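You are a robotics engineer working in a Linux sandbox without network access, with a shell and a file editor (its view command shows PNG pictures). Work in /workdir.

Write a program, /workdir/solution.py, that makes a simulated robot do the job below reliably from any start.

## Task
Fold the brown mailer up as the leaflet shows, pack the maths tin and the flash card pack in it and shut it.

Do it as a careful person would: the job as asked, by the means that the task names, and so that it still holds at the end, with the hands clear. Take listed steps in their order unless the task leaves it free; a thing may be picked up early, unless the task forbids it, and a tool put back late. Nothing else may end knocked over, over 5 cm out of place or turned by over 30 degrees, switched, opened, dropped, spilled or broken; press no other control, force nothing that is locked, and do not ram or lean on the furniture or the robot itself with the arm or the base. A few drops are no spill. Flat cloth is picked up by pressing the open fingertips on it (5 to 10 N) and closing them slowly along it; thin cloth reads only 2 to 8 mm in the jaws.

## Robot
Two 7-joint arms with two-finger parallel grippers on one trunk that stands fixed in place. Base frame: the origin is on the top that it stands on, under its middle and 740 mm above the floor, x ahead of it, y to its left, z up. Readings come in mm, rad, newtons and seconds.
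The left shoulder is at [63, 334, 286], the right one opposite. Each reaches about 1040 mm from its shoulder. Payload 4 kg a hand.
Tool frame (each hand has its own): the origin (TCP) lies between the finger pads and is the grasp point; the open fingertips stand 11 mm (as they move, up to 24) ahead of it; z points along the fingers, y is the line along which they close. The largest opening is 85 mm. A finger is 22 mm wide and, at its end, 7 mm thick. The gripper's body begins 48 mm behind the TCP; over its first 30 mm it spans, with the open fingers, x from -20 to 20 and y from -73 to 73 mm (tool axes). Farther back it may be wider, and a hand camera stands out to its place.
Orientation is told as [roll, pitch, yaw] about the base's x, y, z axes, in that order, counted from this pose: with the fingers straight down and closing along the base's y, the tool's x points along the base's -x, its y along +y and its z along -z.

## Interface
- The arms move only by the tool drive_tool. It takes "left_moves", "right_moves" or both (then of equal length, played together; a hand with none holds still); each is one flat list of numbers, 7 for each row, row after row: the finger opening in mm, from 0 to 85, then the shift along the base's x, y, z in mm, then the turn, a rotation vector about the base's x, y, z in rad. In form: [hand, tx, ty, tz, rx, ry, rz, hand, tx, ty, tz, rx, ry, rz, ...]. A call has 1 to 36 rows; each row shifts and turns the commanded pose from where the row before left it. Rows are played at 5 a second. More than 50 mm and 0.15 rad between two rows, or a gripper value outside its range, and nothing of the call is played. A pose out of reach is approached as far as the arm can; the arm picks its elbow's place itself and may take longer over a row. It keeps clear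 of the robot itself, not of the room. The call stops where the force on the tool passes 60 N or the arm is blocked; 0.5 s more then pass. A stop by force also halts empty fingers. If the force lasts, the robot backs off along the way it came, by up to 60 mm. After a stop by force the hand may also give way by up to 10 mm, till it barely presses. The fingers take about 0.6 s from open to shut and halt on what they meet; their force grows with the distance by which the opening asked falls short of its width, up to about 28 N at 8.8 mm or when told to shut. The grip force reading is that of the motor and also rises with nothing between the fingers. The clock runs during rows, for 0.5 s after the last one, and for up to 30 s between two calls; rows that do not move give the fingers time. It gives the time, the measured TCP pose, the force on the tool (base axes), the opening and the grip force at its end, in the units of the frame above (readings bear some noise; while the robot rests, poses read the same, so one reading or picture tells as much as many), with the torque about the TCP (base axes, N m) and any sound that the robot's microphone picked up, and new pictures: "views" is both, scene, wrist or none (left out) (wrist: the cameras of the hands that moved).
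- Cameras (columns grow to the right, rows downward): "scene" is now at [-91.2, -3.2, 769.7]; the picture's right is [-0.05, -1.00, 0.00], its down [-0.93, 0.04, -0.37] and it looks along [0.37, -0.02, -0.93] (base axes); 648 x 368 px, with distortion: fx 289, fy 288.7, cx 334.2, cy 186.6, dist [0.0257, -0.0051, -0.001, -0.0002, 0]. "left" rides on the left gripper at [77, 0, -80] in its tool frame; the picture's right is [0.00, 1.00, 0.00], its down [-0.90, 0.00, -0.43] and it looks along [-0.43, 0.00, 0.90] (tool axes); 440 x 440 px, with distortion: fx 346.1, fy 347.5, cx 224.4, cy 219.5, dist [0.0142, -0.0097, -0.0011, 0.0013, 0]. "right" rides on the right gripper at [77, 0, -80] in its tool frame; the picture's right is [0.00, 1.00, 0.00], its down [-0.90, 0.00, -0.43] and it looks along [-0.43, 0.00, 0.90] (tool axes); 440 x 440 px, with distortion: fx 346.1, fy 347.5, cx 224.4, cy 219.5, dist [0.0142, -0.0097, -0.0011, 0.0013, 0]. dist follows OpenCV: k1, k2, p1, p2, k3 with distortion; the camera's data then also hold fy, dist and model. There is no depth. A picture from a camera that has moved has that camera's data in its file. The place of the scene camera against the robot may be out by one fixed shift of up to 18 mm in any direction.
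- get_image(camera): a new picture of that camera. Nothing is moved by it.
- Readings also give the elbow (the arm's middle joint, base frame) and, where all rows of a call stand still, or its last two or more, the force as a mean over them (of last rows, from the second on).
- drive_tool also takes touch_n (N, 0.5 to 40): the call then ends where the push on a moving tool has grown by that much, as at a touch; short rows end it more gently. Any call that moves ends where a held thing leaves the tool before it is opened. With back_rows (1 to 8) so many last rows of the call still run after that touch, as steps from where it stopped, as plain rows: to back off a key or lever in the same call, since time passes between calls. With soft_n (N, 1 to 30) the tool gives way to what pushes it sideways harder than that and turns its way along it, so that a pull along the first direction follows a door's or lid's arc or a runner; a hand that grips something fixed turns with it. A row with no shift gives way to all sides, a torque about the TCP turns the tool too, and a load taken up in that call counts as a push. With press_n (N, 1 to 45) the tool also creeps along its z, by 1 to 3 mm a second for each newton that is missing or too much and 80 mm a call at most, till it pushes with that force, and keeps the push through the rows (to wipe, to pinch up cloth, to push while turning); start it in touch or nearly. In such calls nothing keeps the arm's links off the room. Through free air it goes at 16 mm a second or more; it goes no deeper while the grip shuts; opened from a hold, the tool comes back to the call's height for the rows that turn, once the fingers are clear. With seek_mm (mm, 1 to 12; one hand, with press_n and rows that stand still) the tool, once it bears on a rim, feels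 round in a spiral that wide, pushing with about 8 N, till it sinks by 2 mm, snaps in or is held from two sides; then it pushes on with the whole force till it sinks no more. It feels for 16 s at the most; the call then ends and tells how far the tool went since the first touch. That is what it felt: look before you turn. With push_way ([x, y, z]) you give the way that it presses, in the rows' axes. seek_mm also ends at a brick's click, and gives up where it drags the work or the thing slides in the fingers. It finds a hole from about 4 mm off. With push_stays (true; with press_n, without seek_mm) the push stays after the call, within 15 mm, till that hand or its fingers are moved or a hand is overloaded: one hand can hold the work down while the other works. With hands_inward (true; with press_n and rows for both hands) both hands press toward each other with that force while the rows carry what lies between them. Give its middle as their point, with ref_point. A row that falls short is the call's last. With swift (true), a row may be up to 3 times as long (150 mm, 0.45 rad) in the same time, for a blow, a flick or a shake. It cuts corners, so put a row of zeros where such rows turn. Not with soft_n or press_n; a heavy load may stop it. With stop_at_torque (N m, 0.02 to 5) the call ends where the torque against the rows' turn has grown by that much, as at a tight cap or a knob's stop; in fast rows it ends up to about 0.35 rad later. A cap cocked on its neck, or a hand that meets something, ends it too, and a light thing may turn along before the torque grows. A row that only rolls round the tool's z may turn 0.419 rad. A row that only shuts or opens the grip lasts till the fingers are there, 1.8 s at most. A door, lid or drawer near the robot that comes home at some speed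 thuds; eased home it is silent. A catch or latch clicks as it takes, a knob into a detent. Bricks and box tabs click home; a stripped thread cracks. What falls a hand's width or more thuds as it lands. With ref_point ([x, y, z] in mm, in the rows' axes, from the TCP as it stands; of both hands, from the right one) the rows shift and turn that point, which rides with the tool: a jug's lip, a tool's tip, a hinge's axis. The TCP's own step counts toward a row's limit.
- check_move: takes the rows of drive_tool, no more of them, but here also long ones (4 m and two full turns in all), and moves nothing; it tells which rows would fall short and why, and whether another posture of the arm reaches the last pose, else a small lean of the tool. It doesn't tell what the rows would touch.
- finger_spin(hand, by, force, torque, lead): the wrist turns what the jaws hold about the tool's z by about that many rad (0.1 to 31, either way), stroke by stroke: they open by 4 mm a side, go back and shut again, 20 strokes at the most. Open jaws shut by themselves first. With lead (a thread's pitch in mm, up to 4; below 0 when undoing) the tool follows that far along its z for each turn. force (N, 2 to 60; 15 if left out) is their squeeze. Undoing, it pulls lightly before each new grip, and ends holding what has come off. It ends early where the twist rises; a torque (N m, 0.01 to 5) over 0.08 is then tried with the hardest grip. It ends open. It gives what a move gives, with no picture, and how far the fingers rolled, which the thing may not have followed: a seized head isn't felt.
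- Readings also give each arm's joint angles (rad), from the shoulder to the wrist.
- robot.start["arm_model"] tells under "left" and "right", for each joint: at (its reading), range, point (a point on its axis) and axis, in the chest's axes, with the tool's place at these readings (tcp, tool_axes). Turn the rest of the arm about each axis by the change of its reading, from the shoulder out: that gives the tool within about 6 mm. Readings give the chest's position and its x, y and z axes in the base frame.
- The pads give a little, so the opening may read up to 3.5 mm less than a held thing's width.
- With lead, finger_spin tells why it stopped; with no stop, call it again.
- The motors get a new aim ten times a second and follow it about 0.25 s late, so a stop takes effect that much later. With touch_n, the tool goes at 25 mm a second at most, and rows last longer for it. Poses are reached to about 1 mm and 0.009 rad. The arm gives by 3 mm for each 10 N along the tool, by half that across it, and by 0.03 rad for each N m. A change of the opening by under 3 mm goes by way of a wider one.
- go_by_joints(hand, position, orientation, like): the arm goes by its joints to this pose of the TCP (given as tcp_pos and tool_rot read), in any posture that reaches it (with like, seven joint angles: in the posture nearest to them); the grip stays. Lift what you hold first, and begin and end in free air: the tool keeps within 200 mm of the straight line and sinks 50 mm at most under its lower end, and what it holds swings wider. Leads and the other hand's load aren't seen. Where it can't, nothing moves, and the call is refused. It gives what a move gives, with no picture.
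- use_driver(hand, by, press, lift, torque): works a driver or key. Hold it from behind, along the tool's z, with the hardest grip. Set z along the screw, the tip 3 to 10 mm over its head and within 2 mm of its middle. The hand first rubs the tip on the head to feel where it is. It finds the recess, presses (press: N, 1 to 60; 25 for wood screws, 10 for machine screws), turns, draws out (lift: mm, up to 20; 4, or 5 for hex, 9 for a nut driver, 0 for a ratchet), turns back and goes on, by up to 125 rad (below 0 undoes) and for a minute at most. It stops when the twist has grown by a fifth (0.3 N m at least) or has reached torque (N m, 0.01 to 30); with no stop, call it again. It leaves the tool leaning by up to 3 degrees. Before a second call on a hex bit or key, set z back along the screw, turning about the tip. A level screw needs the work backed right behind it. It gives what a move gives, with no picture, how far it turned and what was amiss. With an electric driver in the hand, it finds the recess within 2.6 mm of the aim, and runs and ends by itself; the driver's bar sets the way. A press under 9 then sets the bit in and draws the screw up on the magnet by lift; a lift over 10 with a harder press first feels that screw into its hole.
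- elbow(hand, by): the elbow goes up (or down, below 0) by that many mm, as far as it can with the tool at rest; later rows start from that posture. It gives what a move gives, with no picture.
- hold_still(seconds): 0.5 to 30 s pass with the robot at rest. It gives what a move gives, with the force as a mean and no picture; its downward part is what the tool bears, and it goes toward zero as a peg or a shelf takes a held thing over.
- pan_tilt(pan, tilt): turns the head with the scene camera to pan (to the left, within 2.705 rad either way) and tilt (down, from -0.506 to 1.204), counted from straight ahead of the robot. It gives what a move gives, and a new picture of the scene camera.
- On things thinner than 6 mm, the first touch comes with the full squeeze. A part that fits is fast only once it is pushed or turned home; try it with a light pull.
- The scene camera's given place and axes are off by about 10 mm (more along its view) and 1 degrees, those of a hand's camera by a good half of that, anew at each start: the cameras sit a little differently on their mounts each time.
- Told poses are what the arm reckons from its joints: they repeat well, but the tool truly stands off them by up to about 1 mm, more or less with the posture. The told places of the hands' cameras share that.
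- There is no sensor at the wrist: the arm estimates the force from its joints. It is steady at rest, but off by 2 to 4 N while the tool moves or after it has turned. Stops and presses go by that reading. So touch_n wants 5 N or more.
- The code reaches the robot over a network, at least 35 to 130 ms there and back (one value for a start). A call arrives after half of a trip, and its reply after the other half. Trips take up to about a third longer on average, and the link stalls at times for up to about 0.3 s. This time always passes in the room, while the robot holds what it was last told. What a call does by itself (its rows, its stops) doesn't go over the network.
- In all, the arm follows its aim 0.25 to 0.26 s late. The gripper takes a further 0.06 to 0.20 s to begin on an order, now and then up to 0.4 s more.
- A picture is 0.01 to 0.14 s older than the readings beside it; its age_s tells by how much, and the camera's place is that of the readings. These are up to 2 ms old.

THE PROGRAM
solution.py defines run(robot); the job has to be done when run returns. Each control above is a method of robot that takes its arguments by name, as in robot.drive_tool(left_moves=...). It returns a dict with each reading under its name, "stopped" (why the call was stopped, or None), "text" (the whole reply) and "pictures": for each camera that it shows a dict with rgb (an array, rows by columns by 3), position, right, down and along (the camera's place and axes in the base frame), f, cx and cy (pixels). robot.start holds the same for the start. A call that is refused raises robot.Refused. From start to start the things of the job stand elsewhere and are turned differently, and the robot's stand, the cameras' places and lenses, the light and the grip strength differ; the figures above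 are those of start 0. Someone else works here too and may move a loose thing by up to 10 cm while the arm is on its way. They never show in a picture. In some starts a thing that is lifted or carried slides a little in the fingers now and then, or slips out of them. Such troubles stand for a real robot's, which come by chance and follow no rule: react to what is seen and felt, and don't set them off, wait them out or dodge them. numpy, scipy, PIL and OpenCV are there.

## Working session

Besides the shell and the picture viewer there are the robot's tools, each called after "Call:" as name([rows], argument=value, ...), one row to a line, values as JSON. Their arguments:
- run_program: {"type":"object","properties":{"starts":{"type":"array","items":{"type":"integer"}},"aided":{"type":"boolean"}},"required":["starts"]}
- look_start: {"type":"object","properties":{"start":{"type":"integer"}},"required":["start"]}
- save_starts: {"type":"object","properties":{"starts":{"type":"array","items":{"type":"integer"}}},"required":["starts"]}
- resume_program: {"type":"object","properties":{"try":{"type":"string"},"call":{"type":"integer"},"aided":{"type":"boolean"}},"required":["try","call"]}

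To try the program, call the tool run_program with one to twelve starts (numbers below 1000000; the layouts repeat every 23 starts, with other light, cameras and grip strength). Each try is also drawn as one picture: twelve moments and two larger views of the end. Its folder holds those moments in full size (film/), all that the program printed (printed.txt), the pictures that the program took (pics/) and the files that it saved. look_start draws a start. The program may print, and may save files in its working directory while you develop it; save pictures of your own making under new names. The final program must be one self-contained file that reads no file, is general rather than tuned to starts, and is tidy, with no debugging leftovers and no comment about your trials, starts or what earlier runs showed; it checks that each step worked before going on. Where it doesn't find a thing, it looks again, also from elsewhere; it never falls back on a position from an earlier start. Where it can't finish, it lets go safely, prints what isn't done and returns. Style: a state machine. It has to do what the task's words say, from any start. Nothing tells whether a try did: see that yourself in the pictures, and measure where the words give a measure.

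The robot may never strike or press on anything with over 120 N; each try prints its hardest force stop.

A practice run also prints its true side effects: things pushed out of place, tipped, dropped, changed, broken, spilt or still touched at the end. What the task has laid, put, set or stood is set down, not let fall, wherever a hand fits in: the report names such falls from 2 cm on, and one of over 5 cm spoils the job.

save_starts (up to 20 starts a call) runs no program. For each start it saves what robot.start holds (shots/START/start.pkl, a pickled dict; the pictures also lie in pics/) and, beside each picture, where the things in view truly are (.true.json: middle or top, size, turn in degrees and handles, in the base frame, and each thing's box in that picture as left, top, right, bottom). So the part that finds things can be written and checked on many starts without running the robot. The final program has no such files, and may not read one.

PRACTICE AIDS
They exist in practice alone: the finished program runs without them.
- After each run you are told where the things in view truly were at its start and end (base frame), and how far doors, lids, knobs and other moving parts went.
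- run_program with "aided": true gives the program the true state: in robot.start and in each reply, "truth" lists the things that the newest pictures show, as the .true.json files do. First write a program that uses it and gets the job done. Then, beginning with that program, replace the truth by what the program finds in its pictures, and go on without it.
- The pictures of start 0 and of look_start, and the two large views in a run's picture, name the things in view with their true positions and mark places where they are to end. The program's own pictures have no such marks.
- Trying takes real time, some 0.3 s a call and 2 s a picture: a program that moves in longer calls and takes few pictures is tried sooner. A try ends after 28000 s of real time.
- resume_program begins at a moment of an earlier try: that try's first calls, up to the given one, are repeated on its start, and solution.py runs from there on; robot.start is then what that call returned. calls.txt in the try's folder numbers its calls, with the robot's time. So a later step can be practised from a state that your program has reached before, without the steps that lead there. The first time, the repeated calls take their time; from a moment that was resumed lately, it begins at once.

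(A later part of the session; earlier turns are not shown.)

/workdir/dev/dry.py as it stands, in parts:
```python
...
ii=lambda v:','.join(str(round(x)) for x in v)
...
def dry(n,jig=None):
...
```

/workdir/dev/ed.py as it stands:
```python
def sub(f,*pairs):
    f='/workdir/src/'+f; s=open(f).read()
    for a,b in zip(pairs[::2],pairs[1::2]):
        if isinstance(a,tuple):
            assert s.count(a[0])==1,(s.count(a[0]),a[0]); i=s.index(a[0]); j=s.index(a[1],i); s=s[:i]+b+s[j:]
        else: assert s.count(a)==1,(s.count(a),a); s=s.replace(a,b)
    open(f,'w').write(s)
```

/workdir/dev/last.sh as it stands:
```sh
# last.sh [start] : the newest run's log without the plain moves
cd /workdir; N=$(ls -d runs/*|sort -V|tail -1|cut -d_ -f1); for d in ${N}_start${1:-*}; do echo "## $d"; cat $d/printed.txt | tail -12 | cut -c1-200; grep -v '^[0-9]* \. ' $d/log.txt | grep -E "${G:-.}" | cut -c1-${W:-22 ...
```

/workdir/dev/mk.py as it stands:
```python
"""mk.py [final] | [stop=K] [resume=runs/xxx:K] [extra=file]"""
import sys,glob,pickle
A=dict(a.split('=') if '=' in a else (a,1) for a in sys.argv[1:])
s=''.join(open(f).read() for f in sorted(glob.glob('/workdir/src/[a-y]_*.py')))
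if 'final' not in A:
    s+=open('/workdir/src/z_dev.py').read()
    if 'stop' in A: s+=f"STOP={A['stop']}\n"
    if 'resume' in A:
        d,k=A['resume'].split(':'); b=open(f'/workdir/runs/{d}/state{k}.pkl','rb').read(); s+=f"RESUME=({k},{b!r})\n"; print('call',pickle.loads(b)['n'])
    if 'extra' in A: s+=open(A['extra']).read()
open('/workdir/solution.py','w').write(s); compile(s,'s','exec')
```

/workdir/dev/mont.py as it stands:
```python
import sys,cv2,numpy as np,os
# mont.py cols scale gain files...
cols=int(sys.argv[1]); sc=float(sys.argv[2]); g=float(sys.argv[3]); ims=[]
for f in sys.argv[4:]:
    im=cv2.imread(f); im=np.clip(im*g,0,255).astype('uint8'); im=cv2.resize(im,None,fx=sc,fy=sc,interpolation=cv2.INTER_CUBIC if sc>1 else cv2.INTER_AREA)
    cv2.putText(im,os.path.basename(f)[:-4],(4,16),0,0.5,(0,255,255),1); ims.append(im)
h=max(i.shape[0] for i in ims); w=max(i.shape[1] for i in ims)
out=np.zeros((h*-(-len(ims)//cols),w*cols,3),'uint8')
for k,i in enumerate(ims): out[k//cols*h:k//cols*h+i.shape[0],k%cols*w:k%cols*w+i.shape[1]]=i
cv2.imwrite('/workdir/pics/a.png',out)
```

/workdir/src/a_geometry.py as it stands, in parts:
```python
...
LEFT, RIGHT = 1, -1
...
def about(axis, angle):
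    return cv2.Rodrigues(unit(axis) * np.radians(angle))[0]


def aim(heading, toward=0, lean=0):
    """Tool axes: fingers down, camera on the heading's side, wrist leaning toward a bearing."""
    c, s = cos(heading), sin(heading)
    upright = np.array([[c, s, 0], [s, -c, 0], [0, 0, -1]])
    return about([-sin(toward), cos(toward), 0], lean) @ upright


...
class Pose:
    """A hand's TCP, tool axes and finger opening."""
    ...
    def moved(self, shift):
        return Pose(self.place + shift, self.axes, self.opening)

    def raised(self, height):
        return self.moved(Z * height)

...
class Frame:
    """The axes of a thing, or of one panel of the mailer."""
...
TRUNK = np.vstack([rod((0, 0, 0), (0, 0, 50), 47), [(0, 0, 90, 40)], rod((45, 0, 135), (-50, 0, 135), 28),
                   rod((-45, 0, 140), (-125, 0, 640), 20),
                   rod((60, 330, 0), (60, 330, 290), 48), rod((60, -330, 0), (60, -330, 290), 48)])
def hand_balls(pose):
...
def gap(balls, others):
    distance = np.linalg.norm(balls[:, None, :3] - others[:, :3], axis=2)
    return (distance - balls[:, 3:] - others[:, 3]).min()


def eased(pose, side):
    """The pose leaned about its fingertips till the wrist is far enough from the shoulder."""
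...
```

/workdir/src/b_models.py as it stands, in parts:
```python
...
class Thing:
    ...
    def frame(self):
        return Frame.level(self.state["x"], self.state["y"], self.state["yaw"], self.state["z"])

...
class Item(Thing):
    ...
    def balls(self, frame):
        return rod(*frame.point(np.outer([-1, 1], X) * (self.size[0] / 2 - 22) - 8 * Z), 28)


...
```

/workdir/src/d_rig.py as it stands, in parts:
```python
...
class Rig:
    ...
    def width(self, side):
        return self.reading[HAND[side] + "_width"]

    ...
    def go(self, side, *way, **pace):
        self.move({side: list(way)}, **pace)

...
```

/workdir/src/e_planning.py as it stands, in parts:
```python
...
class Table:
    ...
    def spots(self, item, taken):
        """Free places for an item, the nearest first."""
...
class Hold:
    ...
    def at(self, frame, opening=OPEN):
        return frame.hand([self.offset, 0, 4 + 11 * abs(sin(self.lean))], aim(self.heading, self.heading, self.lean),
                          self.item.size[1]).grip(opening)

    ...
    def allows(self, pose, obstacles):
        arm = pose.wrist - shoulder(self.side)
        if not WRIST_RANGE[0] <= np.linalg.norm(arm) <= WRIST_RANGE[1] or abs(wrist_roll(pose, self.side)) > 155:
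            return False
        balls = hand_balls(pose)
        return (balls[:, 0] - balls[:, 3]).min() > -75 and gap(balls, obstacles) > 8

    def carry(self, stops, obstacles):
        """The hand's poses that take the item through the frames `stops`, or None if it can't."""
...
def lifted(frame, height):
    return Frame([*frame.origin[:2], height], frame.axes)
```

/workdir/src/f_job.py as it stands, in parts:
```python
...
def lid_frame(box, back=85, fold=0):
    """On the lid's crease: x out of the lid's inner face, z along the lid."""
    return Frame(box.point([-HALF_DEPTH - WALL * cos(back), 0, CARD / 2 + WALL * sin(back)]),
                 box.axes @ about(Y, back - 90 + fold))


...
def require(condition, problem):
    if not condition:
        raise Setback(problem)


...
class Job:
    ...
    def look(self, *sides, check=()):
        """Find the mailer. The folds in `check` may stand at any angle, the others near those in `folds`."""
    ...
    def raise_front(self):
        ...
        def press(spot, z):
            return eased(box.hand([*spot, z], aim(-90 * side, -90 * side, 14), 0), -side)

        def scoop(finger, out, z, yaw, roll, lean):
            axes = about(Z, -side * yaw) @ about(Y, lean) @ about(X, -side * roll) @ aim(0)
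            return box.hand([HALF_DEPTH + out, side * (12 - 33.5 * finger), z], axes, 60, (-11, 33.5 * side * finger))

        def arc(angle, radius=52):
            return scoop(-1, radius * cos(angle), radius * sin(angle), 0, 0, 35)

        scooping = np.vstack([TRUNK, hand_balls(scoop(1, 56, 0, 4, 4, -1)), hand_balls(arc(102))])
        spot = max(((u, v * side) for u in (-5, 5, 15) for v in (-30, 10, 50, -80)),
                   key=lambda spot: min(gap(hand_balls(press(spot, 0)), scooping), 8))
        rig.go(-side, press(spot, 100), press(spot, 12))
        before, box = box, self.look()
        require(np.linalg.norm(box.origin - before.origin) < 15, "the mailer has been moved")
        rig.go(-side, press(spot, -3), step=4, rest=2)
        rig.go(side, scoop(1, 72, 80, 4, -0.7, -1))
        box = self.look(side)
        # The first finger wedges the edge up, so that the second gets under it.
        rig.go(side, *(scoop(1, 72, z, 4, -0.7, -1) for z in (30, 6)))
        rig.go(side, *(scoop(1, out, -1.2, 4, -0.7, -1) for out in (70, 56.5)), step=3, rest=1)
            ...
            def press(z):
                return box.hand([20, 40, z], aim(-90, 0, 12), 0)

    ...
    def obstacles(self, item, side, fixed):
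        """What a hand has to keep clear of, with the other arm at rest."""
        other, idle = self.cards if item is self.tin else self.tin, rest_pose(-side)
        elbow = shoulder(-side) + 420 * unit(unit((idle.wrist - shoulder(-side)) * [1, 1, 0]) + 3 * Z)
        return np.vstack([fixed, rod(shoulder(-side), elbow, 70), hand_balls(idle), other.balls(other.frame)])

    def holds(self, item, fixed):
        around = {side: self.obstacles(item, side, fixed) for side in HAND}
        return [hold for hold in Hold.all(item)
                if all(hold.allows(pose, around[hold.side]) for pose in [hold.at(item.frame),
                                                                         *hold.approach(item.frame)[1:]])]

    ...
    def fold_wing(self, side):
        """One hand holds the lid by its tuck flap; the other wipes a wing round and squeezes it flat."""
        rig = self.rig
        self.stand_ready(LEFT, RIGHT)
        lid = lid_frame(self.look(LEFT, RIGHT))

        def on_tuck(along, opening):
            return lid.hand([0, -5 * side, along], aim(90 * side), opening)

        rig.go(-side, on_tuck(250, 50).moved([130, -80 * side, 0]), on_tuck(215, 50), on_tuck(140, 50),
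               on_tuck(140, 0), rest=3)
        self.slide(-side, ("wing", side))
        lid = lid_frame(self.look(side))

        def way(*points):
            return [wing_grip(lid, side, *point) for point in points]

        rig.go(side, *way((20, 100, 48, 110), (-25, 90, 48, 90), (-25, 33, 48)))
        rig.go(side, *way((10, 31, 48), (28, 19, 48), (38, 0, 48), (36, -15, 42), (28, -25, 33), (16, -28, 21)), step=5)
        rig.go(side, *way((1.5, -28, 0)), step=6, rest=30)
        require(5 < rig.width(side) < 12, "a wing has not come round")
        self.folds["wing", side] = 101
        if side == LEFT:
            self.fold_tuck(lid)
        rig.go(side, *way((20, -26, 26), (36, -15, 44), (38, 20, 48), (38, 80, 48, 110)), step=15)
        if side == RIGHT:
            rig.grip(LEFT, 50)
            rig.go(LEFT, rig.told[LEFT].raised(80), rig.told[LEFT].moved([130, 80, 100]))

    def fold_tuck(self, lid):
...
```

```bash
cd /workdir; python3 - <<'E'
import sys; sys.path.insert(0,'dev')
from ed import sub
sub('f_job.py','''        spot = max(((u, v * side) for u in (-5, 5, 15) for v in (-30, 10, 50, -80)),
                   key=lambda spot: min(gap(hand_balls(press(spot, 0)), scooping), 8))
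''','''        spot = max(((u, v * side) for u in (-5, 5, 15) for v in (-30, 10, 50, -60, -85)),
                   key=lambda spot: min(8, *(gap(hand_balls(press(spot, z)), others)
                                             for z, others in ((0, scooping), (50, TRUNK), (100, TRUNK)))))
''')
E
cd dev; time python3 dry.py; cd ..; python3 dev/mk.py
```

```text
0 473s f(71,168,109)l16>240,320,180 m(247,-449,-152)r16>260,-200,-150 m(260,-200,-150)r8>box f(240,320,180)l16>box [shut:1292 hands 4]
1 514s m(261,-404,-168)r16>260,-200,180 m(260,-200,180)r8>box f(247,367,128)r16>box [shut:1292 hands 4]
2 479s m(133,-154,113)r16>260,-340,30 m(260,-340,30)l-16>box f(221,508,16)l8>box [shut:1292 hands 4]
3 533s m(205,-326,-59)r30>280,-360,-30 m(280,-360,-30)r8>box f(205,343,14)l23>240,240,0 2s f(240,240,0)l16>box [shut:1292 hands 4]
4 535s m(194,-336,-101)r38>300,-360,-120 m(300,-360,-120)r8>box f(193,400,-164)l23>240,240,180 2s f(240,240,180)l16>box [shut:1292 hands 4]
5 482s m(249,-200,-146)r16>260,-340,-150 m(260,-340,-150)l-16>box f(255,473,-67)l16>box [shut:1292 hands 4]
6 490s m(217,-380,85)l-8>box f(216,397,-144)l16>box [shut:1292 hands 4]
7 510s m(240,-347,147)r16>240,-480,180 m(240,-480,180)r8>box f(207,407,-49)r-23>box [shut:1292 hands 4]
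8 488s f(168,232,145)l23>240,320,180 m(307,-410,103)r0>box f(240,320,180)l16>box [shut:1292 hands 4]
9 481s f(74,208,-142)r8>180,320,0 m(177,-522,64)l-46>180,-260,60 m(180,-260,60)l0>box f(180,320,0)r8>box [raise_side:1049 wristr 238] [raise_side:1050 wristr 238] [roll:1069 wristr 246] [roll:1069 wristl 246] [shut:1292 hands 4]
10 0s FAIL make room no hand can move the maths tin ['7,-119,0,150', '218,460,0,-151'] 
11 478s m(235,-346,144)r16>240,-480,180 m(240,-480,180)r8>box f(189,441,-34)l30>220,260,-30 f(220,260,-30)r0>box [shut:1292 hands 4]
12 483s m(68,-205,10)r38>280,-360,-30 m(280,-360,-30)r8>box f(339,395,94)l0>box [shut:1292 hands 4]
13 480s m(118,-191,-135)l8>280,440,150 m(280,440,150)l8>box f(313,550,-28)l0>box [shut:1292 hands 4]
14 451s m(174,-182,-56)l8>260,-340,30 m(260,-340,30)l-16>box f(229,561,25)l0>box [shut:1292 hands 4]
15 459s m(150,-188,54)l0>320,480,90 m(320,480,90)l0>box f(174,518,-172)l16>box [shut:1292 hands 4]
16 534s m(202,-367,-158)r30>240,-200,180 m(240,-200,180)r8>box f(217,353,176)l23>240,240,180 2s f(240,240,180)l16>box [shut:1292 hands 4]
17 469s m(172,-207,-49)r-46>300,360,-60 m(300,360,-60)l8>box f(20,466,25)l38>240,320,0 2s f(240,320,0)l16>box [shut:1292 hands 4]
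18 459s m(93,-162,15)l8>280,440,90 m(280,440,90)l8>box f(203,611,-95)l0>box [shut:1292 hands 4]
19 475s m(40,-178,-178)l16>280,-340,-150 m(280,-340,-150)r8>box f(227,430,7)l16>box [shut:1292 hands 4]
20 508s m(195,-356,-128)r30>300,-340,-120 m(300,-340,-120)r8>box f(234,364,91)l-30>box [shut:1292 hands 4]
21 536s m(250,-328,180)r16>300,-360,-120 f(307,299,122)l8>280,320,180 m(300,-360,-120)r8>box f(280,320,180)l8>box [shut:1292 hands 4]
22 453s m(179,-219,36)l-8>300,360,120 m(300,360,120)l8>box f(201,528,-179)l8>box [shut:1292 hands 4]
real	0m51.648s
user	0m51.248s
sys	0m0.437s
```

Call:
run_program(starts=[0,2,8], aided=true)

```text
start 0: the program ran to its end; ended at 577 s after 295 calls; force stops 0; side effects: none; picture: runs/043_start0/film.png
truly, at the start (base frame, mm): brown mailer middle [183.0, -128.0, 2.0], turned 122.0 degrees; maths tin middle [247.0, -449.0, 9.0], turned -152.0 degrees; brown mailer inside top [179.0, -130.0, 3.0], turned 122.0 degrees; flash card pack middle [71.0, 168.0, 9.0], turned 109.0 degrees; brown mailer left front ear middle [336.0, -191.0, 2.0], turned to -0.0 degrees (shut 90.0, open 0.0); brown mailer front wall middle [266.0, -76.0, 2.0], turned to 0.0 degrees (shut 90.0, open 0.0); brown mailer left inner wall middle [293.0, -305.0, 2.0], turned to 0.0 degrees (shut 90.0, open 0.0)
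truly, at the end (base frame, mm): brown mailer middle [239.0, 1.0, 2.0], turned 125.0 degrees; maths tin middle [241.0, 3.0, 12.0], turned -55.0 degrees; flash card pack middle [243.0, -1.0, 29.0], turned 125.0 degrees; brown mailer tuck flap middle [169.0, -48.0, 221.0], turned to -0.4 degrees (shut 90.0, open 0.0); brown mailer left lid wing middle [247.0, -107.0, 132.0], turned to 101.4 degrees (shut 90.0, open 0.0); brown mailer lid middle [175.0, -44.0, 129.0], turned to 1.3 degrees (shut 90.0, open 0.0); brown mailer left wall top middle [300.0, -85.0, 65.0], turned to 80.9 degrees (shut 90.0, open 0.0); brown mailer left back ear middle [267.0, -108.0, 35.0], turned to 89.5 degrees (shut 90.0, open 0.0); brown mailer left inner wall middle [298.0, -82.0, 35.0], turned to 98.4 degrees (shut 90.0, open 0.0); brown mailer left outer wall middle [302.0, -88.0, 33.0], turned to 89.6 degrees (shut 90.0, open 0.0); brown mailer back wall middle [182.0, -39.0, 33.0], turned to 84.2 degrees (shut 90.0, open 0.0); brown mailer right lid wing middle [107.0, 55.0, 131.0], turned to 1.0 degrees (shut 90.0, open 0.0); brown mailer front wall middle [297.0, 41.0, 33.0], turned to 84.1 degrees (shut 90.0, open 0.0); brown mailer right front ear middle [212.0, 110.0, 35.0], turned to 89.5 degrees (shut 90.0, open 0.0); brown mailer right wall top middle [179.0, 87.0, 65.0], turned to 80.5 degrees (shut 90.0, open 0.0); brown mailer right inner wall middle [181.0, 84.0, 35.0], turned to 98.7 degrees (shut 90.0, open 0.0)
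truly, parts that move: brown mailer left front ear turns from 90 (shut) to 0 (open) degrees: -0 at the start, -0 to 153.3 on the way, 89.5 at the end; brown mailer front wall turns from 90 (shut) to 0 (open) degrees: 0 at the start, 0 to 90.7 on the way, 84.1 at the end; brown mailer left inner wall turns from 90 (shut) to 0 (open) degrees: 0 at the start, 0 to 109 on the way, 98.4 at the end; brown mailer right front ear turns from 90 (shut) to 0 (open) degrees: -0 at the start, -0 to 151.6 on the way, 89.5 at the end; brown mailer right outer wall turns from 90 (shut) to 0 (open) degrees: 0 at the start, 0 to 90.4 on the way, 89.6 at the end; brown mailer right wall top turns from 90 (shut) to 0 (open) degrees: 0 at the start, 0 to 90.5 on the way, 80.5 at the end; brown mailer right inner wall turns from 90 (shut) to 0 (open) degrees: 0 at the start, 0 to 110 on the way, 98.7 at the end; brown mailer right back ear turns from 90 (shut) to 0 (open) degrees: 0 at the start, 0 to 145 on the way, 89.5 at the end
Could not fold the left wing and the tuck flap: a pose is out of reach
Could not fold the left wing and the tuck flap: a pose is out of reach
Could not fold the left wing and the tuck flap: a pose is out of reach
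Not done: fold the left wing and the tuck flap, shut the lid

start 2: the program ran to its end; ended at 581 s after 303 calls; force stops 0; side effects: none; picture: runs/043_start2/film.png
truly, at the start (base frame, mm): brown mailer middle [272.0, 168.0, 2.0], turned 78.0 degrees; maths tin middle [133.0, -154.0, 9.0], turned 113.0 degrees; brown mailer inside top [268.0, 169.0, 3.0], turned 78.0 degrees; flash card pack middle [221.0, 508.0, 9.0], turned 16.0 degrees; brown mailer left front ear middle [339.0, 16.0, 2.0], turned to -0.0 degrees (shut 90.0, open 0.0); brown mailer front wall middle [368.0, 148.0, 2.0], turned to 0.0 degrees (shut 90.0, open 0.0); brown mailer left outer wall middle [243.0, 31.0, 2.0], turned to 0.0 degrees (shut 90.0, open 0.0); brown mailer left wall top middle [236.0, -3.0, 2.0], turned to 0.0 degrees (shut 90.0, open 0.0); brown mailer left inner wall middle [229.0, -37.0, 2.0], turned to 0.0 degrees (shut 90.0, open 0.0); brown mailer right inner wall middle [315.0, 373.0, 2.0], turned to 0.0 degrees (shut 90.0, open 0.0); brown mailer right wall top middle [308.0, 339.0, 2.0], turned to 0.0 degrees (shut 90.0, open 0.0); brown mailer right front ear middle [394.0, 280.0, 2.0], turned to -0.0 degrees (shut 90.0, open 0.0); brown mailer right outer wall middle [301.0, 305.0, 2.0], turned to 0.0 degrees (shut 90.0, open 0.0); brown mailer left back ear middle [150.0, 56.0, 2.0], turned to 0.0 degrees (shut 90.0, open 0.0); brown mailer back wall middle [176.0, 188.0, 2.0], turned to -0.0 degrees (shut 90.0, open 0.0); brown mailer right back ear middle [205.0, 320.0, 2.0], turned to 0.0 degrees (shut 90.0, open 0.0)
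truly, at the end (base frame, mm): brown mailer middle [237.0, 1.0, 2.0], turned 125.0 degrees; maths tin middle [240.0, 3.0, 12.0], turned 125.0 degrees; flash card pack middle [242.0, -1.0, 29.0], turned -55.0 degrees; brown mailer tuck flap middle [167.0, -48.0, 221.0], turned to -0.6 degrees (shut 90.0, open 0.0); brown mailer left lid wing middle [245.0, -106.0, 132.0], turned to 101.3 degrees (shut 90.0, open 0.0); brown mailer lid middle [173.0, -43.0, 129.0], turned to 1.4 degrees (shut 90.0, open 0.0); brown mailer left wall top middle [297.0, -85.0, 65.0], turned to 79.9 degrees (shut 90.0, open 0.0); brown mailer left back ear middle [265.0, -107.0, 35.0], turned to 89.5 degrees (shut 90.0, open 0.0); brown mailer left inner wall middle [295.0, -81.0, 35.0], turned to 99.4 degrees (shut 90.0, open 0.0); brown mailer left outer wall middle [299.0, -87.0, 33.0], turned to 89.6 degrees (shut 90.0, open 0.0); brown mailer back wall middle [180.0, -39.0, 33.0], turned to 84.2 degrees (shut 90.0, open 0.0); brown mailer right lid wing middle [104.0, 55.0, 131.0], turned to 1.0 degrees (shut 90.0, open 0.0); brown mailer front wall middle [294.0, 42.0, 33.0], turned to 84.1 degrees (shut 90.0, open 0.0); brown mailer right front ear middle [209.0, 110.0, 35.0], turned to 89.5 degrees (shut 90.0, open 0.0); brown mailer right wall top middle [176.0, 88.0, 65.0], turned to 80.2 degrees (shut 90.0, open 0.0); brown mailer right inner wall middle [178.0, 84.0, 35.0], turned to 99.0 degrees (shut 90.0, open 0.0)
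truly, parts that move: brown mailer left front ear turns from 90 (shut) to 0 (open) degrees: -0 at the start, -0 to 150.5 on the way, 89.5 at the end; brown mailer front wall turns from 90 (shut) to 0 (open) degrees: 0 at the start, 0 to 90 on the way, 84.1 at the end; brown mailer left outer wall turns from 90 (shut) to 0 (open) degrees: 0 at the start, 0 to 90.4 on the way, 89.6 at the end; brown mailer left wall top turns from 90 (shut) to 0 (open) degrees: 0 at the start, 0 to 94.8 on the way, 79.9 at the end; brown mailer left inner wall turns from 90 (shut) to 0 (open) degrees: 0 at the start, 0 to 109.9 on the way, 99.4 at the end; brown mailer right inner wall turns from 90 (shut) to 0 (open) degrees: 0 at the start, 0 to 110.4 on the way, 99 at the end; brown mailer right wall top turns from 90 (shut) to 0 (open) degrees: 0 at the start, 0 to 89.8 on the way, 80.2 at the end; brown mailer right front ear turns from 90 (shut) to 0 (open) degrees: -0 at the start, -0 to 152.9 on the way, 89.5 at the end
Could not make room: stopped in row 2 (right hand): the held thing left the tool; the commanded pose is now the measured one
Could not fold the left wing and the tuck flap: a pose is out of reach
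Could not fold the left wing and the tuck flap: a pose is out of reach
Could not fold the left wing and the tuck flap: a pose is out of reach
Not done: fold the left wing and the tuck flap, shut the lid

start 8: the program ran to its end; ended at 523 s after 278 calls; force stops 0; side effects: none; picture: runs/043_start8/film.png
truly, at the start (base frame, mm): brown mailer middle [257.0, -74.0, 2.0], turned 87.0 degrees; maths tin middle [307.0, -410.0, 9.0], turned 103.0 degrees; brown mailer inside top [253.0, -74.0, 3.0], turned 87.0 degrees; flash card pack middle [168.0, 232.0, 9.0], turned 145.0 degrees; brown mailer right front ear middle [362.0, 55.0, 2.0], turned to -0.0 degrees (shut 90.0, open 0.0); brown mailer front wall middle [355.0, -80.0, 2.0], turned to 0.0 degrees (shut 90.0, open 0.0); brown mailer right outer wall middle [266.0, 66.0, 2.0], turned to 0.0 degrees (shut 90.0, open 0.0); brown mailer right wall top middle [268.0, 100.0, 2.0], turned to 0.0 degrees (shut 90.0, open 0.0); brown mailer right inner wall middle [270.0, 135.0, 2.0], turned to 0.0 degrees (shut 90.0, open 0.0); brown mailer left front ear middle [346.0, -214.0, 2.0], turned to -0.0 degrees (shut 90.0, open 0.0); brown mailer left wall top middle [247.0, -249.0, 2.0], turned to 0.0 degrees (shut 90.0, open 0.0); brown mailer left inner wall middle [245.0, -283.0, 2.0], turned to 0.0 degrees (shut 90.0, open 0.0); brown mailer left outer wall middle [249.0, -214.0, 2.0], turned to 0.0 degrees (shut 90.0, open 0.0); brown mailer right back ear middle [169.0, 66.0, 2.0], turned to 0.0 degrees (shut 90.0, open 0.0); brown mailer back wall middle [159.0, -68.0, 2.0], turned to -0.0 degrees (shut 90.0, open 0.0); brown mailer left back ear middle [153.0, -203.0, 2.0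], turned to 0.0 degrees (shut 90.0, open 0.0)
truly, at the end (base frame, mm): brown mailer middle [238.0, 1.0, 2.0], turned 125.0 degrees; maths tin middle [241.0, -1.0, 12.0], turned -56.0 degrees; flash card pack middle [243.0, -3.0, 29.0], turned 125.0 degrees; brown mailer tuck flap middle [168.0, -48.0, 221.0], turned to -1.0 degrees (shut 90.0, open 0.0); brown mailer left lid wing middle [245.0, -106.0, 132.0], turned to 101.4 degrees (shut 90.0, open 0.0); brown mailer lid middle [174.0, -44.0, 129.0], turned to 1.3 degrees (shut 90.0, open 0.0); brown mailer left wall top middle [298.0, -85.0, 65.0], turned to 80.0 degrees (shut 90.0, open 0.0); brown mailer left back ear middle [265.0, -108.0, 35.0], turned to 89.5 degrees (shut 90.0, open 0.0); brown mailer left inner wall middle [296.0, -82.0, 35.0], turned to 99.2 degrees (shut 90.0, open 0.0); brown mailer left outer wall middle [300.0, -88.0, 33.0], turned to 89.6 degrees (shut 90.0, open 0.0); brown mailer back wall middle [181.0, -39.0, 33.0], turned to 84.2 degrees (shut 90.0, open 0.0); brown mailer right lid wing middle [105.0, 56.0, 131.0], turned to 1.0 degrees (shut 90.0, open 0.0); brown mailer front wall middle [295.0, 41.0, 33.0], turned to 84.1 degrees (shut 90.0, open 0.0); brown mailer right front ear middle [211.0, 110.0, 35.0], turned to 89.5 degrees (shut 90.0, open 0.0); brown mailer right wall top middle [178.0, 87.0, 65.0], turned to 80.4 degrees (shut 90.0, open 0.0); brown mailer right inner wall middle [180.0, 84.0, 35.0], turned to 98.9 degrees (shut 90.0, open 0.0)
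truly, parts that move: brown mailer right front ear turns from 90 (shut) to 0 (open) degrees: -0 at the start, -0 to 150.8 on the way, 89.5 at the end; brown mailer front wall turns from 90 (shut) to 0 (open) degrees: 0 at the start, 0 to 91.2 on the way, 84.1 at the end; brown mailer right outer wall turns from 90 (shut) to 0 (open) degrees: 0 at the start, 0 to 90.4 on the way, 89.6 at the end; brown mailer right wall top turns from 90 (shut) to 0 (open) degrees: 0 at the start, 0 to 92.7 on the way, 80.4 at the end; brown mailer right inner wall turns from 90 (shut) to 0 (open) degrees: 0 at the start, 0 to 110.9 on the way, 98.9 at the end; brown mailer left front ear turns from 90 (shut) to 0 (open) degrees: -0 at the start, -0 to 152.1 on the way, 89.5 at the end; brown mailer left wall top turns from 90 (shut) to 0 (open) degrees: 0 at the start, 0 to 99 on the way, 80 at the end; brown mailer left inner wall turns from 90 (shut) to 0 (open) degrees: 0 at the start, 0 to 106.2 on the way, 99.2 at the end
Could not fold the left wing and the tuck flap: a pose is out of reach
Could not fold the left wing and the tuck flap: a pose is out of reach
Could not fold the left wing and the tuck flap: a pose is out of reach
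Not done: fold the left wing and the tuck flap, shut the lid
```

```bash
cd /workdir; sh dev/last.sh 2 | grep -v LOOK | cut -c1-200; grep -A14 '== 14' runs/043_start2/log.txt | head -18| cut -c1-250; grep -B8 -A3 'left the tool' runs/043_start2/log.txt | head -14 | cut -c1-250
```

```text
## runs/043_start2
Could not make room: stopped in row 2 (right hand): the held thing left the tool; the commanded pose is now the measured one
Could not fold the left wing and the tuck flap: a pose is out of reach
Could not fold the left wing and the tuck flap: a pose is out of reach
Could not fold the left wing and the tuck flap: a pose is out of reach
Not done: fold the left wing and the tuck flap, shut the lid
== 0 find the things from call 0 t 0.0
22 SPOT maths True 1.00 133,-155,-66 err 0,-1,0,1
22 SPOT flash True 0.84 220,506,16 err -1,-2,0,0
== 1 make room from call 22 t 61.0
27 SPOT maths True 0.83 134,-156,-66 err 1,-2,0,1
29 MOVED shift:1187 maths 133,-154,9,113,0 > 284,-339,11,0,0
30 MOVED shift:1190 maths 284,-339,11,0,0 > 285,-339,9,0,0
30 !! shift:1190 stopped in row 2 (right hand): the held thing left the tool; t
== 1 make room from call 42 t 98.0
48 SPOT maths True 1.00 287,-337,2 err 2,2,0,2
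54 SPOT maths True 0.85 283,-340,0 err -2,-1,0,0
56 MOVED shift:1187 maths 285,-339,9,0,0 > 282,-461,43,0,0
57 MOVED shift:1190 maths 282,-461,43,0,0 > 281,-460,20,0,0
58 MOVED shift:1191 maths 281,-460,20,0,0 > 281,-460,9,0,0
61 SPOT maths True 0.80 280,-461,0 err -1,-1,0,0
== 2 raise the front wall from call 62 t 129.7
== 3 raise the back wall from call 84 t 170.6
== 4 fold the right ears from call 116 t 235.3
== 5 raise the right wall from call 129 t 261.8
== 6 fold the left ears from call 138 t 276.2
== 7 raise the left wall from call 160 t 319.8
== 8 roll the right wall from call 169 t 334.2
187 !! roll_right:1095 stopped in row 3 (left hand): the held thing left the tool; th
== 9 roll the left wall from call 189 t 373.5
== 10 seat the tabs from call 202 t 399.5
== 11 pack the maths tin from call 213 t 416.4
220 SPOT maths True 0.84 280,-461,0 err -1,-1,0,0
222 MOVED shift:1187 maths 281,-460,9,0,0 > 242,5,90,75,0
223 MOVED shift:1190 maths 242,5,90,75,0 > 232,8,20,75,0
224 MOVED shift:1191 maths 232,8,20,75,0 > 232,8,11,75,0
227 SPOT maths True 0.80 231,6,75 err 0,-2,0,0
== 12 pack the flash cards from call 228 t 444.4
235 SPOT flash True 1.00 220,506,16 err -1,-2,0,0
236 MOVED shift:1185 flash 221,508,9,16,0 > 221,506,9,16,0
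237 MOVED shift:1187 flash 221,506,9,16,0 > 240,2,95,-105,0
238 MOVED shift:1190 flash 240,2,95,-105,0 > 231,4,41,-105,0
239 MOVED shift:1191 flash 231,4,41,-105,0 > 231,4,29,-105,0
242 SPOT flash True 0.99 230,4,-105 err -1,0,0,0
== 13 fold the right wing from call 243 t 471.2
250 MOVED slide:846 maths 232,8,11,75,0 > 240,2,12,125,0
250 MOVED slide:846 flash 231,4,29,-105,0 > 242,-1,29,-55,0
254 MOVED fold_wing:1250 maths 240,2,12,125,0 > 243,7,12,125,0
254 MOVED fold_wing:1250 flash 242,-1,29,-55,0 > 245,3,29,-55,0
255 MOVED fold_wing:1251 maths 243,7,12,125,0 > 240,2,12,125,0
255 MOVED fold_wing:1251 flash 245,3,29,-55,0 > 243,-2,29,-55,0
== 14 fold the left wing and the tuck flap from call 258 t 511.2
265 !! fold_wing:1241 right hand out of reach, approached as far as the arm can: row 22 (row 22: joint 6, 7 at its end (1 is at the shoulder); short by 7.0 mm and 0.105 rad)
270 !! let_go:828 right hand out of reach, approached as far as the arm can: row 1 (row 1: joint 6, 7 at its end (1 is at the shoulder); short by 10.0 mm and 0.0 rad)
271 !! let_go:828 right hand out of reach, approached as far as the arm can: row 1 (row 1: joint 6, 7 at its end (1 is at the shoulder); short by 9.0 mm and 0.0 rad)
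== 14 fold the left wing and the tuck flap from call 277 t 541.6
281 !! fold_wing:1241 right hand out of reach, approached as far as the arm can: row 22 (row 22: joint 6, 7 at its end (1 is at the shoulder); short by 6.0 mm and 0.105 rad)
286 !! let_go:828 right hand out of reach, approached as far as the arm can: row 1 (row 1: joint 6, 7 at its end (1 is at the shoulder); short by 10.0 mm and 0.0 rad)
287 !! let_go:828 right hand out of reach, approached as far as the arm can: row 1 (row 1: joint 6, 7 at its end (1 is at the shoulder); short by 9.0 mm and 0.0 rad)
== 14 fold the left wing and the tuck flap from call 293 t 567.0
297 !! fold_wing:1241 right hand out of reach, approached as far as the arm can: row 22 (row 22: joint 6, 7 at its end (1 is at the shoulder); short by 7.0 mm and 0.105 rad)
302 !! let_go:828 right hand out of reach, approached as far as the arm can: row 1 (row 1: joint 6, 7 at its end (1 is at the shoulder); short by 10.0 mm and 0.0 rad)
303 !! let_go:828 right hand out of reach, approached as far as the arm can: row 1 (row 1: joint 6, 7 at its end (1 is at the shoulder); short by 9.0 mm and 0.0 rad)
== 14 fold the left wing and the tuck flap from call 258 t 511.2
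259 . 513.7 go stand_ready:814 l p 390,220,210 F -1,-1,-2 w 50.0 q -15,25,-17,103,-19,71,-48 
260 . 515.5 dr stand_ready:816 l p 390,220,210 F -1,-1,-1 w 84.8 q -15,25,-17,103,-19,71,-48 
261 . 516.7 dr stand_ready:813 r p 391,-220,210 F 0,-1,-1 w 84.8 q -15,25,-17,103,-19,71,-48 
264 LOOK 3 0.95 236,1,35 err -1,0,0 front=86/84 back=85 feL=87/90 beL=88 oL=91/90 tL=81/80 iL=98/99 feR=84/90 beR=89/90 oR=89/90 tR=83/80 iR=98/99 wR=100/101
265 . 523.5 dr fold_wing:1241 r p 299,-144,324 F 0,0,1 w 51.3 q -94,-61,-41,109,-50,117,-175 
265 !! fold_wing:1241 right hand out of reach, approached as far as the arm can: row 22 (row 22: joint 6, 7 at its end (1 is at the shoulder); short by 7.0 mm and 0.105 rad)
266 . 524.7 dr let_go:828 l p 390,220,210 F -1,0,-1 w 84.8 q -15,25,-17,103,-19,71,-48 
267 . 526.3 dr let_go:828 l p 416,257,288 F -2,1,-3 w 84.8 q -19,23,-17,90,-17,87,-49 
268 . 527.1 dr let_go:828 l p 416,257,288 F -1,1,-3 w 84.8 q -19,23,-17,90,-17,87,-49 
269 . 529.5 dr let_go:828 r p 299,-144,324 F 0,0,1 w 75.9 q -94,-61,-41,109,-50,117,-175 
270 . 530.3 dr let_go:828 r p 298,-147,333 F 0,-1,0 w 75.9 q -94,-59,-40,108,-49,118,-175 
270 !! let_go:828 right hand out of reach, approached as far as the arm can: row 1 (row 1: joint 6, 7 at its end (1 is at the shoulder); short by 10.0 mm and 0.0 rad)
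271 . 531.1 dr let_go:828 r p 297,-150,339 F 0,0,0 w 75.9 q -94,-59,-40,107,-48,118,-175 
271 !! let_go:828 right hand out of reach, approached as far as the arm can: row 1 (row 1: joint 6, 7 at its end (1 is at the shoulder); short by 9.0 mm and 0.0 rad)
--
== 14 fold the left wing and the tuck flap from call 277 t 541.6
280 LOOK 3 0.95 236,1,35 err -1,0,0 front=86/84 back=85 feL=87/90 beL=90 oL=92/90 tL=82/80 iL=98/99 feR=81/90 beR=89/90 oR=90/90 tR=83/80 iR=98/99 wR=100/101
24 . hover:1209 every row is in reach
25 . 71.2 dr hover:1210 r p 122,-130,134 F 0,-1,-1 w 78.8 q 59,17,-30,131,20,50,9 
27 SPOT maths True 0.83 134,-156,-66 err 1,-2,0,1
28 . 75.3 dr shift:1185 r p 131,-152,27 F 0,0,1 w 54.0 q 70,35,-15,141,41,26,-10 
29 MOVED shift:1187 maths 133,-154,9,113,0 > 284,-339,11,0,0
29 . 79.9 dr shift:1187 r p 286,-340,61 F 0,-1,-2 w 53.7 q -2,29,0,131,1,36,1 
30 MOVED shift:1190 maths 284,-339,11,0,0 > 285,-339,9,0,0
30 . 81.1 dr shift:1190 r p 286,-340,44 F 0,-1,-2 w 40.5 q -2,32,0,132,1,32,1 
30 !! shift:1190 stopped in row 2 (right hand): the held thing left the tool; t
31 . 82.3 dr let_go:828 l p 330,650,280 F -2,-1,0 w 85.3 q -54,17,-6,92,2,72,-2 
32 . 84.0 dr let_go:828 l p 330,650,370 F -2,1,-2 w 85.3 q -53,14,-5,78,1,87,-1 
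33 . 84.8 dr let_go:828 l p 330,650,370 F -2,1,-1 w 85.3 q -53,14,-5,78,1,87,-1 
--
180 . 360.8 dr roll:1069 r p 251,-99,41 F 0,0,4 w 31.3 q 61,30,15,134,-26,18,-9 
```

```bash
cd /workdir; python3 - <<'E'
import sys; sys.path.insert(0,'dev')
from ed import sub
sub('f_job.py','''        rig.go(-side, on_tuck(250, 50).moved([130, -80 * side, 0]), on_tuck(215, 50), on_tuck(140, 50),
               on_tuck(140, 0), rest=3)
''','''        rig.go(-side, Pose([350, -150 * side, 320], aim(20 * side), 50), on_tuck(230, 50))
        lid = lid_frame(self.look(side))
        rig.go(-side, on_tuck(215, 50), on_tuck(140, 50), on_tuck(140, 0), step=25, rest=3)
        require(1.2 < rig.width(-side) < 7, "the tuck flap is not between the fingers")
''','''            rig.go(LEFT, rig.told[LEFT].raised(80), rig.told[LEFT].moved([130, 80, 100]))
''','''            rig.go(LEFT, rig.told[LEFT].raised(80), Pose([350, 150, 320], aim(-20), 85))
''')
E
python3 dev/mk.py resume=043_start2:13
```

```text
call 243
```

Call:
resume_program(try="043_start2", call=243, aided=true)

```text
start 2: the program ran to its end; ended at 597 s after 56 calls; force stops 0; side effects: none; picture: runs/044_start2/film.png
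truly, at the start (base frame, mm): brown mailer middle [272.0, 168.0, 2.0], turned 78.0 degrees; maths tin middle [133.0, -154.0, 9.0], turned 113.0 degrees; brown mailer inside top [268.0, 169.0, 3.0], turned 78.0 degrees; flash card pack middle [221.0, 508.0, 9.0], turned 16.0 degrees; brown mailer left front ear middle [339.0, 16.0, 2.0], turned to -0.0 degrees (shut 90.0, open 0.0); brown mailer front wall middle [368.0, 148.0, 2.0], turned to 0.0 degrees (shut 90.0, open 0.0); brown mailer left outer wall middle [243.0, 31.0, 2.0], turned to 0.0 degrees (shut 90.0, open 0.0); brown mailer left wall top middle [236.0, -3.0, 2.0], turned to 0.0 degrees (shut 90.0, open 0.0); brown mailer left inner wall middle [229.0, -37.0, 2.0], turned to 0.0 degrees (shut 90.0, open 0.0); brown mailer right inner wall middle [315.0, 373.0, 2.0], turned to 0.0 degrees (shut 90.0, open 0.0); brown mailer right wall top middle [308.0, 339.0, 2.0], turned to 0.0 degrees (shut 90.0, open 0.0); brown mailer right front ear middle [394.0, 280.0, 2.0], turned to -0.0 degrees (shut 90.0, open 0.0); brown mailer right outer wall middle [301.0, 305.0, 2.0], turned to 0.0 degrees (shut 90.0, open 0.0); brown mailer left back ear middle [150.0, 56.0, 2.0], turned to 0.0 degrees (shut 90.0, open 0.0); brown mailer back wall middle [176.0, 188.0, 2.0], turned to -0.0 degrees (shut 90.0, open 0.0); brown mailer right back ear middle [205.0, 320.0, 2.0], turned to 0.0 degrees (shut 90.0, open 0.0)
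truly, at the end (base frame, mm): brown mailer middle [243.0, -3.0, 2.0], turned 54.0 degrees; brown mailer right wall top middle [305.0, 82.0, 65.0], turned to 80.2 degrees (shut 90.0, open 0.0); brown mailer right outer wall middle [307.0, 85.0, 33.0], turned to 89.6 degrees (shut 90.0, open 0.0); brown mailer right lid wing middle [296.0, 72.0, 45.0], turned to 103.2 degrees (shut 90.0, open 0.0); brown mailer right inner wall middle [303.0, 79.0, 35.0], turned to 99.0 degrees (shut 90.0, open 0.0); brown mailer right front ear middle [337.0, 58.0, 35.0], turned to 89.7 degrees (shut 90.0, open 0.0); brown mailer tuck flap middle [294.0, -40.0, 43.0], turned to 87.7 degrees (shut 90.0, open 0.0); brown mailer front wall middle [300.0, -44.0, 33.0], turned to 84.0 degrees (shut 90.0, open 0.0); brown mailer left front ear middle [214.0, -112.0, 35.0], turned to 89.6 degrees (shut 90.0, open 0.0); brown mailer left wall top middle [182.0, -89.0, 65.0], turned to 79.9 degrees (shut 90.0, open 0.0); brown mailer left lid wing middle [188.0, -77.0, 45.0], turned to 101.2 degrees (shut 90.0, open 0.0); brown mailer lid middle [240.0, -1.0, 68.0], turned to 90.0 degrees (shut 90.0, open 0.0); brown mailer left inner wall middle [184.0, -85.0, 35.0], turned to 99.4 degrees (shut 90.0, open 0.0); brown mailer left outer wall middle [180.0, -91.0, 33.0], turned to 89.6 degrees (shut 90.0, open 0.0); brown mailer back wall middle [188.0, 37.0, 33.0], turned to 87.1 degrees (shut 90.0, open 0.0)
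truly, parts that move: brown mailer left front ear turns from 90 (shut) to 0 (open) degrees: -0 at the start, -0 to 150.5 on the way, 89.6 at the end; brown mailer front wall turns from 90 (shut) to 0 (open) degrees: 0 at the start, 0 to 90 on the way, 84 at the end; brown mailer left outer wall turns from 90 (shut) to 0 (open) degrees: 0 at the start, 0 to 90.4 on the way, 89.6 at the end; brown mailer left wall top turns from 90 (shut) to 0 (open) degrees: 0 at the start, 0 to 94.8 on the way, 79.9 at the end; brown mailer left inner wall turns from 90 (shut) to 0 (open) degrees: 0 at the start, 0 to 109.9 on the way, 99.4 at the end; brown mailer right inner wall turns from 90 (shut) to 0 (open) degrees: 0 at the start, 0 to 110.4 on the way, 99 at the end; brown mailer right wall top turns from 90 (shut) to 0 (open) degrees: 0 at the start, 0 to 89.8 on the way, 80.2 at the end; brown mailer right front ear turns from 90 (shut) to 0 (open) degrees: -0 at the start, -0 to 152.9 on the way, 89.7 at the end
The mailer is folded, packed and shut.
```

View /workdir/runs/044_start2/film.png

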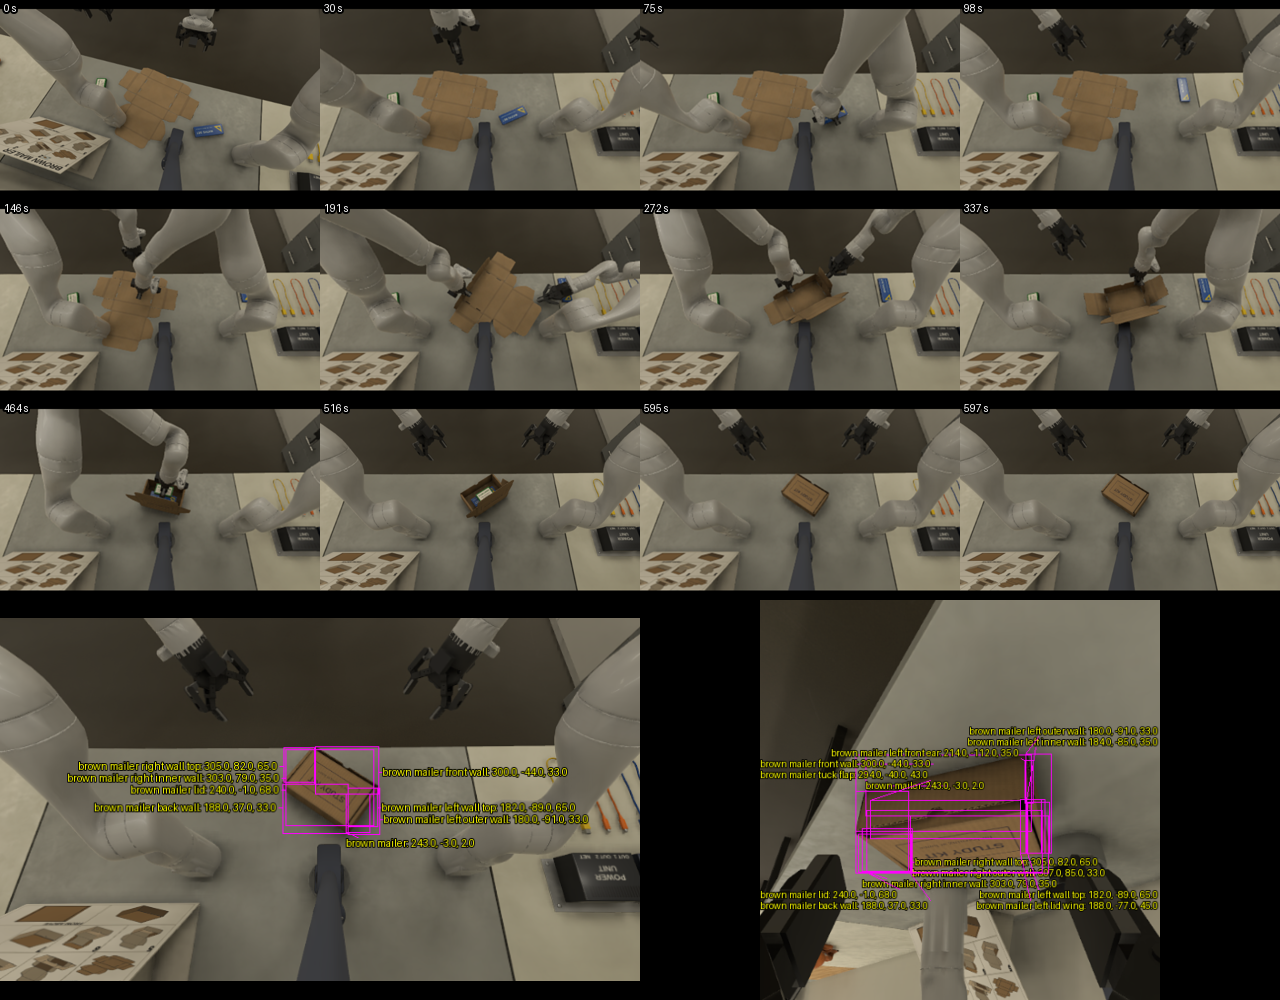

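```bash
cd /workdir; sh dev/last.sh 2 | grep -v MOVED; ls runs/044_start2 runs/044_start2/film
```

```text
## runs/044_start2
The mailer is folded, packed and shut.
== 13 fold the right wing from call 243 t 471.2
248 LOOK 3 0.98 228,8,-15 err -1,-1,0 front=85/84 back=85 feL=81/90 beL=90/90 oL=90/90 tL=82/80 iL=98/99 feR=87/90 beR=89 oR=91/90 tR=81/80 iR=98/99
251 LOOK 2 1.00 228,9,-15 err -1,0,0 front=85/84 back=84/84 feL=90 beL=90/90 oL=91 tL=82/80 iL=98 feR=86/90 beR=88/90 oR=89/90 tR=82/80 iR=98/99
255 LOOK 2 0.98 238,0,35 err -1,0,0 front=86 back=84/84 feL=89 beL=89/90 oL=91/90 tL=82/80 iL=98/99 feR=89 beR=89/90 oR=85/90 tR=82/80 iR=98/99
== 14 fold the left wing and the tuck flap from call 261 t 512.1
266 LOOK 3 0.92 239,0,35 err 0,0,0 front=86/84 back=84 feL=87/90 beL=88 oL=92/90 tL=82/80 iL=98/99 feR=81/90 beR=89/90 oR=90/90 tR=83/80 iR=98/99 wR=100/102
269 LOOK 2 0.98 240,-1,35 err 1,-1,0 front=85/84 back=85/84 feL=86/90 beL=86 oL=84/90 tL=82/80 iL=98/99 feR=90 beR=90/90 oR=91 tR=83/80 iR=98/99 wR=101/102
273 LOOK 2 0.95 241,0,-35 err 0,-1,0 front=85 back=85/84 feL=89 beL=89/90 oL=82/90 tL=82/80 iL=98/99 feR=90 beR=89/90 oR=90/90 tR=80/80 iR=99/99 wR=98/101
282 !! fold_wing:1258 stopped in row 1 (right hand): the held thing left the tool; t
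== 15 shut the lid from call 283 t 558.5
284 LOOK 1 0.97 241,1,-36 err 1,1,0 front=85 back=85/84 tuck=98/95 feL=90/90 beL=90/90 oL=90/90 tL=82/80 iL=98/99 wL=101/104 feR=87 beR=87/90 oR=90 tR=82/80 iR=98 wR=101/101
299 LOOK 3 0.95 242,-4,-36 err -1,-1,0 front=84/84 back=89/87 lid=90/90 tuck=88/88 feL=78/90 beL=83/90 oL=91/90 tL=82/80 iL=98/99 wL=101/103 feR=90/90 beR=89 oR=93/90 tR=82/80 iR=98/99 wR=101/101
runs/044_start2:
calls.txt
film
film.png
log.txt
look248.pkl
look251.pkl
look255.pkl
look266.pkl
look269.pkl
look273.pkl
look284.pkl
look299.pkl
pics
printed.txt
solution.py
state13.pkl
state14.pkl
state15.pkl

runs/044_start2/film:
00_0s.png
01_30s.png
02_75s.png
03_98s.png
04_146s.png
05_191s.png
06_272s.png
07_337s.png
08_464s.png
09_516s.png
10_595s.png
11_597s.png
```

```bash
cd /workdir; for s in 0 8; do grep -h MOVED runs/043_start$s/log.txt | grep -v -E 'shift|slide|fold_wing'; done; cat > dev/t1.py <<'E'
from dry import *
def jig(j):
    H=j.holds(j.tin,TRUNK); print(len(H),[(h.side,h.heading,h.lean,round(h.offset)) for h in H][:30])
    print(gap(j.tin.balls(lifted(j.tin.frame,35)),TRUNK))
    for h in H[:30:3]:
        ar=j.obstacles(j.tin,h.side,TRUNK); s=lifted(j.tin.frame,35)
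        print(h.side,h.heading,h.lean,h.offset,[bool(h.carry([s,Frame(s.origin+150*about(Z,w)@X,s.axes)],ar)) for w in (0,30,60,-30,-60)],h.allows(eased(h.at(s,40),h.side),ar))
dry(10,jig)
E
cd dev; python3 t1.py; python3 mont.py 1 1.5 1.3 /workdir/shots/10/pics/*scene.png
```

```text
52 [(1, 180, 0, 0), (1, 180, 8, 0), (1, 0, -8, 0), (1, 180, 16, 0), (1, 0, -16, 0), (1, 180, 23, 0), (1, 0, -23, 0), (1, 180, 30, 0), (1, 0, -30, 0), (1, 180, 38, 0), (1, 0, -38, 0), (1, 0, -46, 0), (1, 0, -54, 0), (1, 180, 16, 30), (1, 180, 23, 30), (1, 0, -23, 30), (1, 180, 30, 30), (1, 0, -30, 30), (1, 180, 38, 30), (1, 0, -38, 30), (1, 0, -46, 30), (1, 0, -54, 30), (1, 0, 0, -30), (1, 180, 0, -30), (1, 180, 8, -30), (1, 0, -8, -30), (1, 180, -8, -30), (1, 180, 16, -30), (1, 0, -16, -30), (1, 180, 23, -30)]
25.36637460022129
1 180 0 0 [True, False, False, True, False] True
1 180 16 0 [True, False, False, True, False] True
1 0 -23 0 [True, False, False, True, False] True
1 180 38 0 [True, False, False, True, False] True
1 0 -54 0 [True, False, False, False, False] True
1 0 -23 29.5 [True, False, False, True, False] True
1 180 38 29.5 [True, False, False, True, False] True
1 0 -54 29.5 [True, False, False, False, False] True
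1 180 8 -29.5 [True, False, False, True, False] True
1 180 16 -29.5 [True, False, False, True, False] True
```

```bash
cd /workdir; cat > dev/t1.py <<'E'
from dry import *
def jig(j):
    wa=j.way_aside
    def w2(item,taken,fixed):
        S=j.table.spots(item,taken); print(len(S),sorted({(int(s.origin[0]),int(s.origin[1])) for s in S}))
        print(j.mailer.frame.origin,j.mailer.frame.yaw)
        H=j.holds(item,fixed); ar=j.obstacles(item,1,fixed)
        for h in H[:13]: print(h.heading,h.lean,[(ii([*s.origin[:2],s.yaw])) for s in S if h.allows(h.at(s),ar)][:8])
        return wa(item,taken,fixed)
    j.way_aside=w2; return True
print(dry(10,jig))
E
cd dev; python3 t1.py
```

```text
4 [(220, -360), (240, -360)]
[147. 118.   0.] -9.0
180 0 []
180 8 []
0 -8 []
180 16 []
0 -16 []
180 23 []
0 -23 []
180 30 []
0 -30 []
180 38 []
0 -38 []
0 -46 []
0 -54 []
10 0s FAIL make room no hand can move the maths tin ['7,-119,0,150', '218,460,0,-151'] 
```

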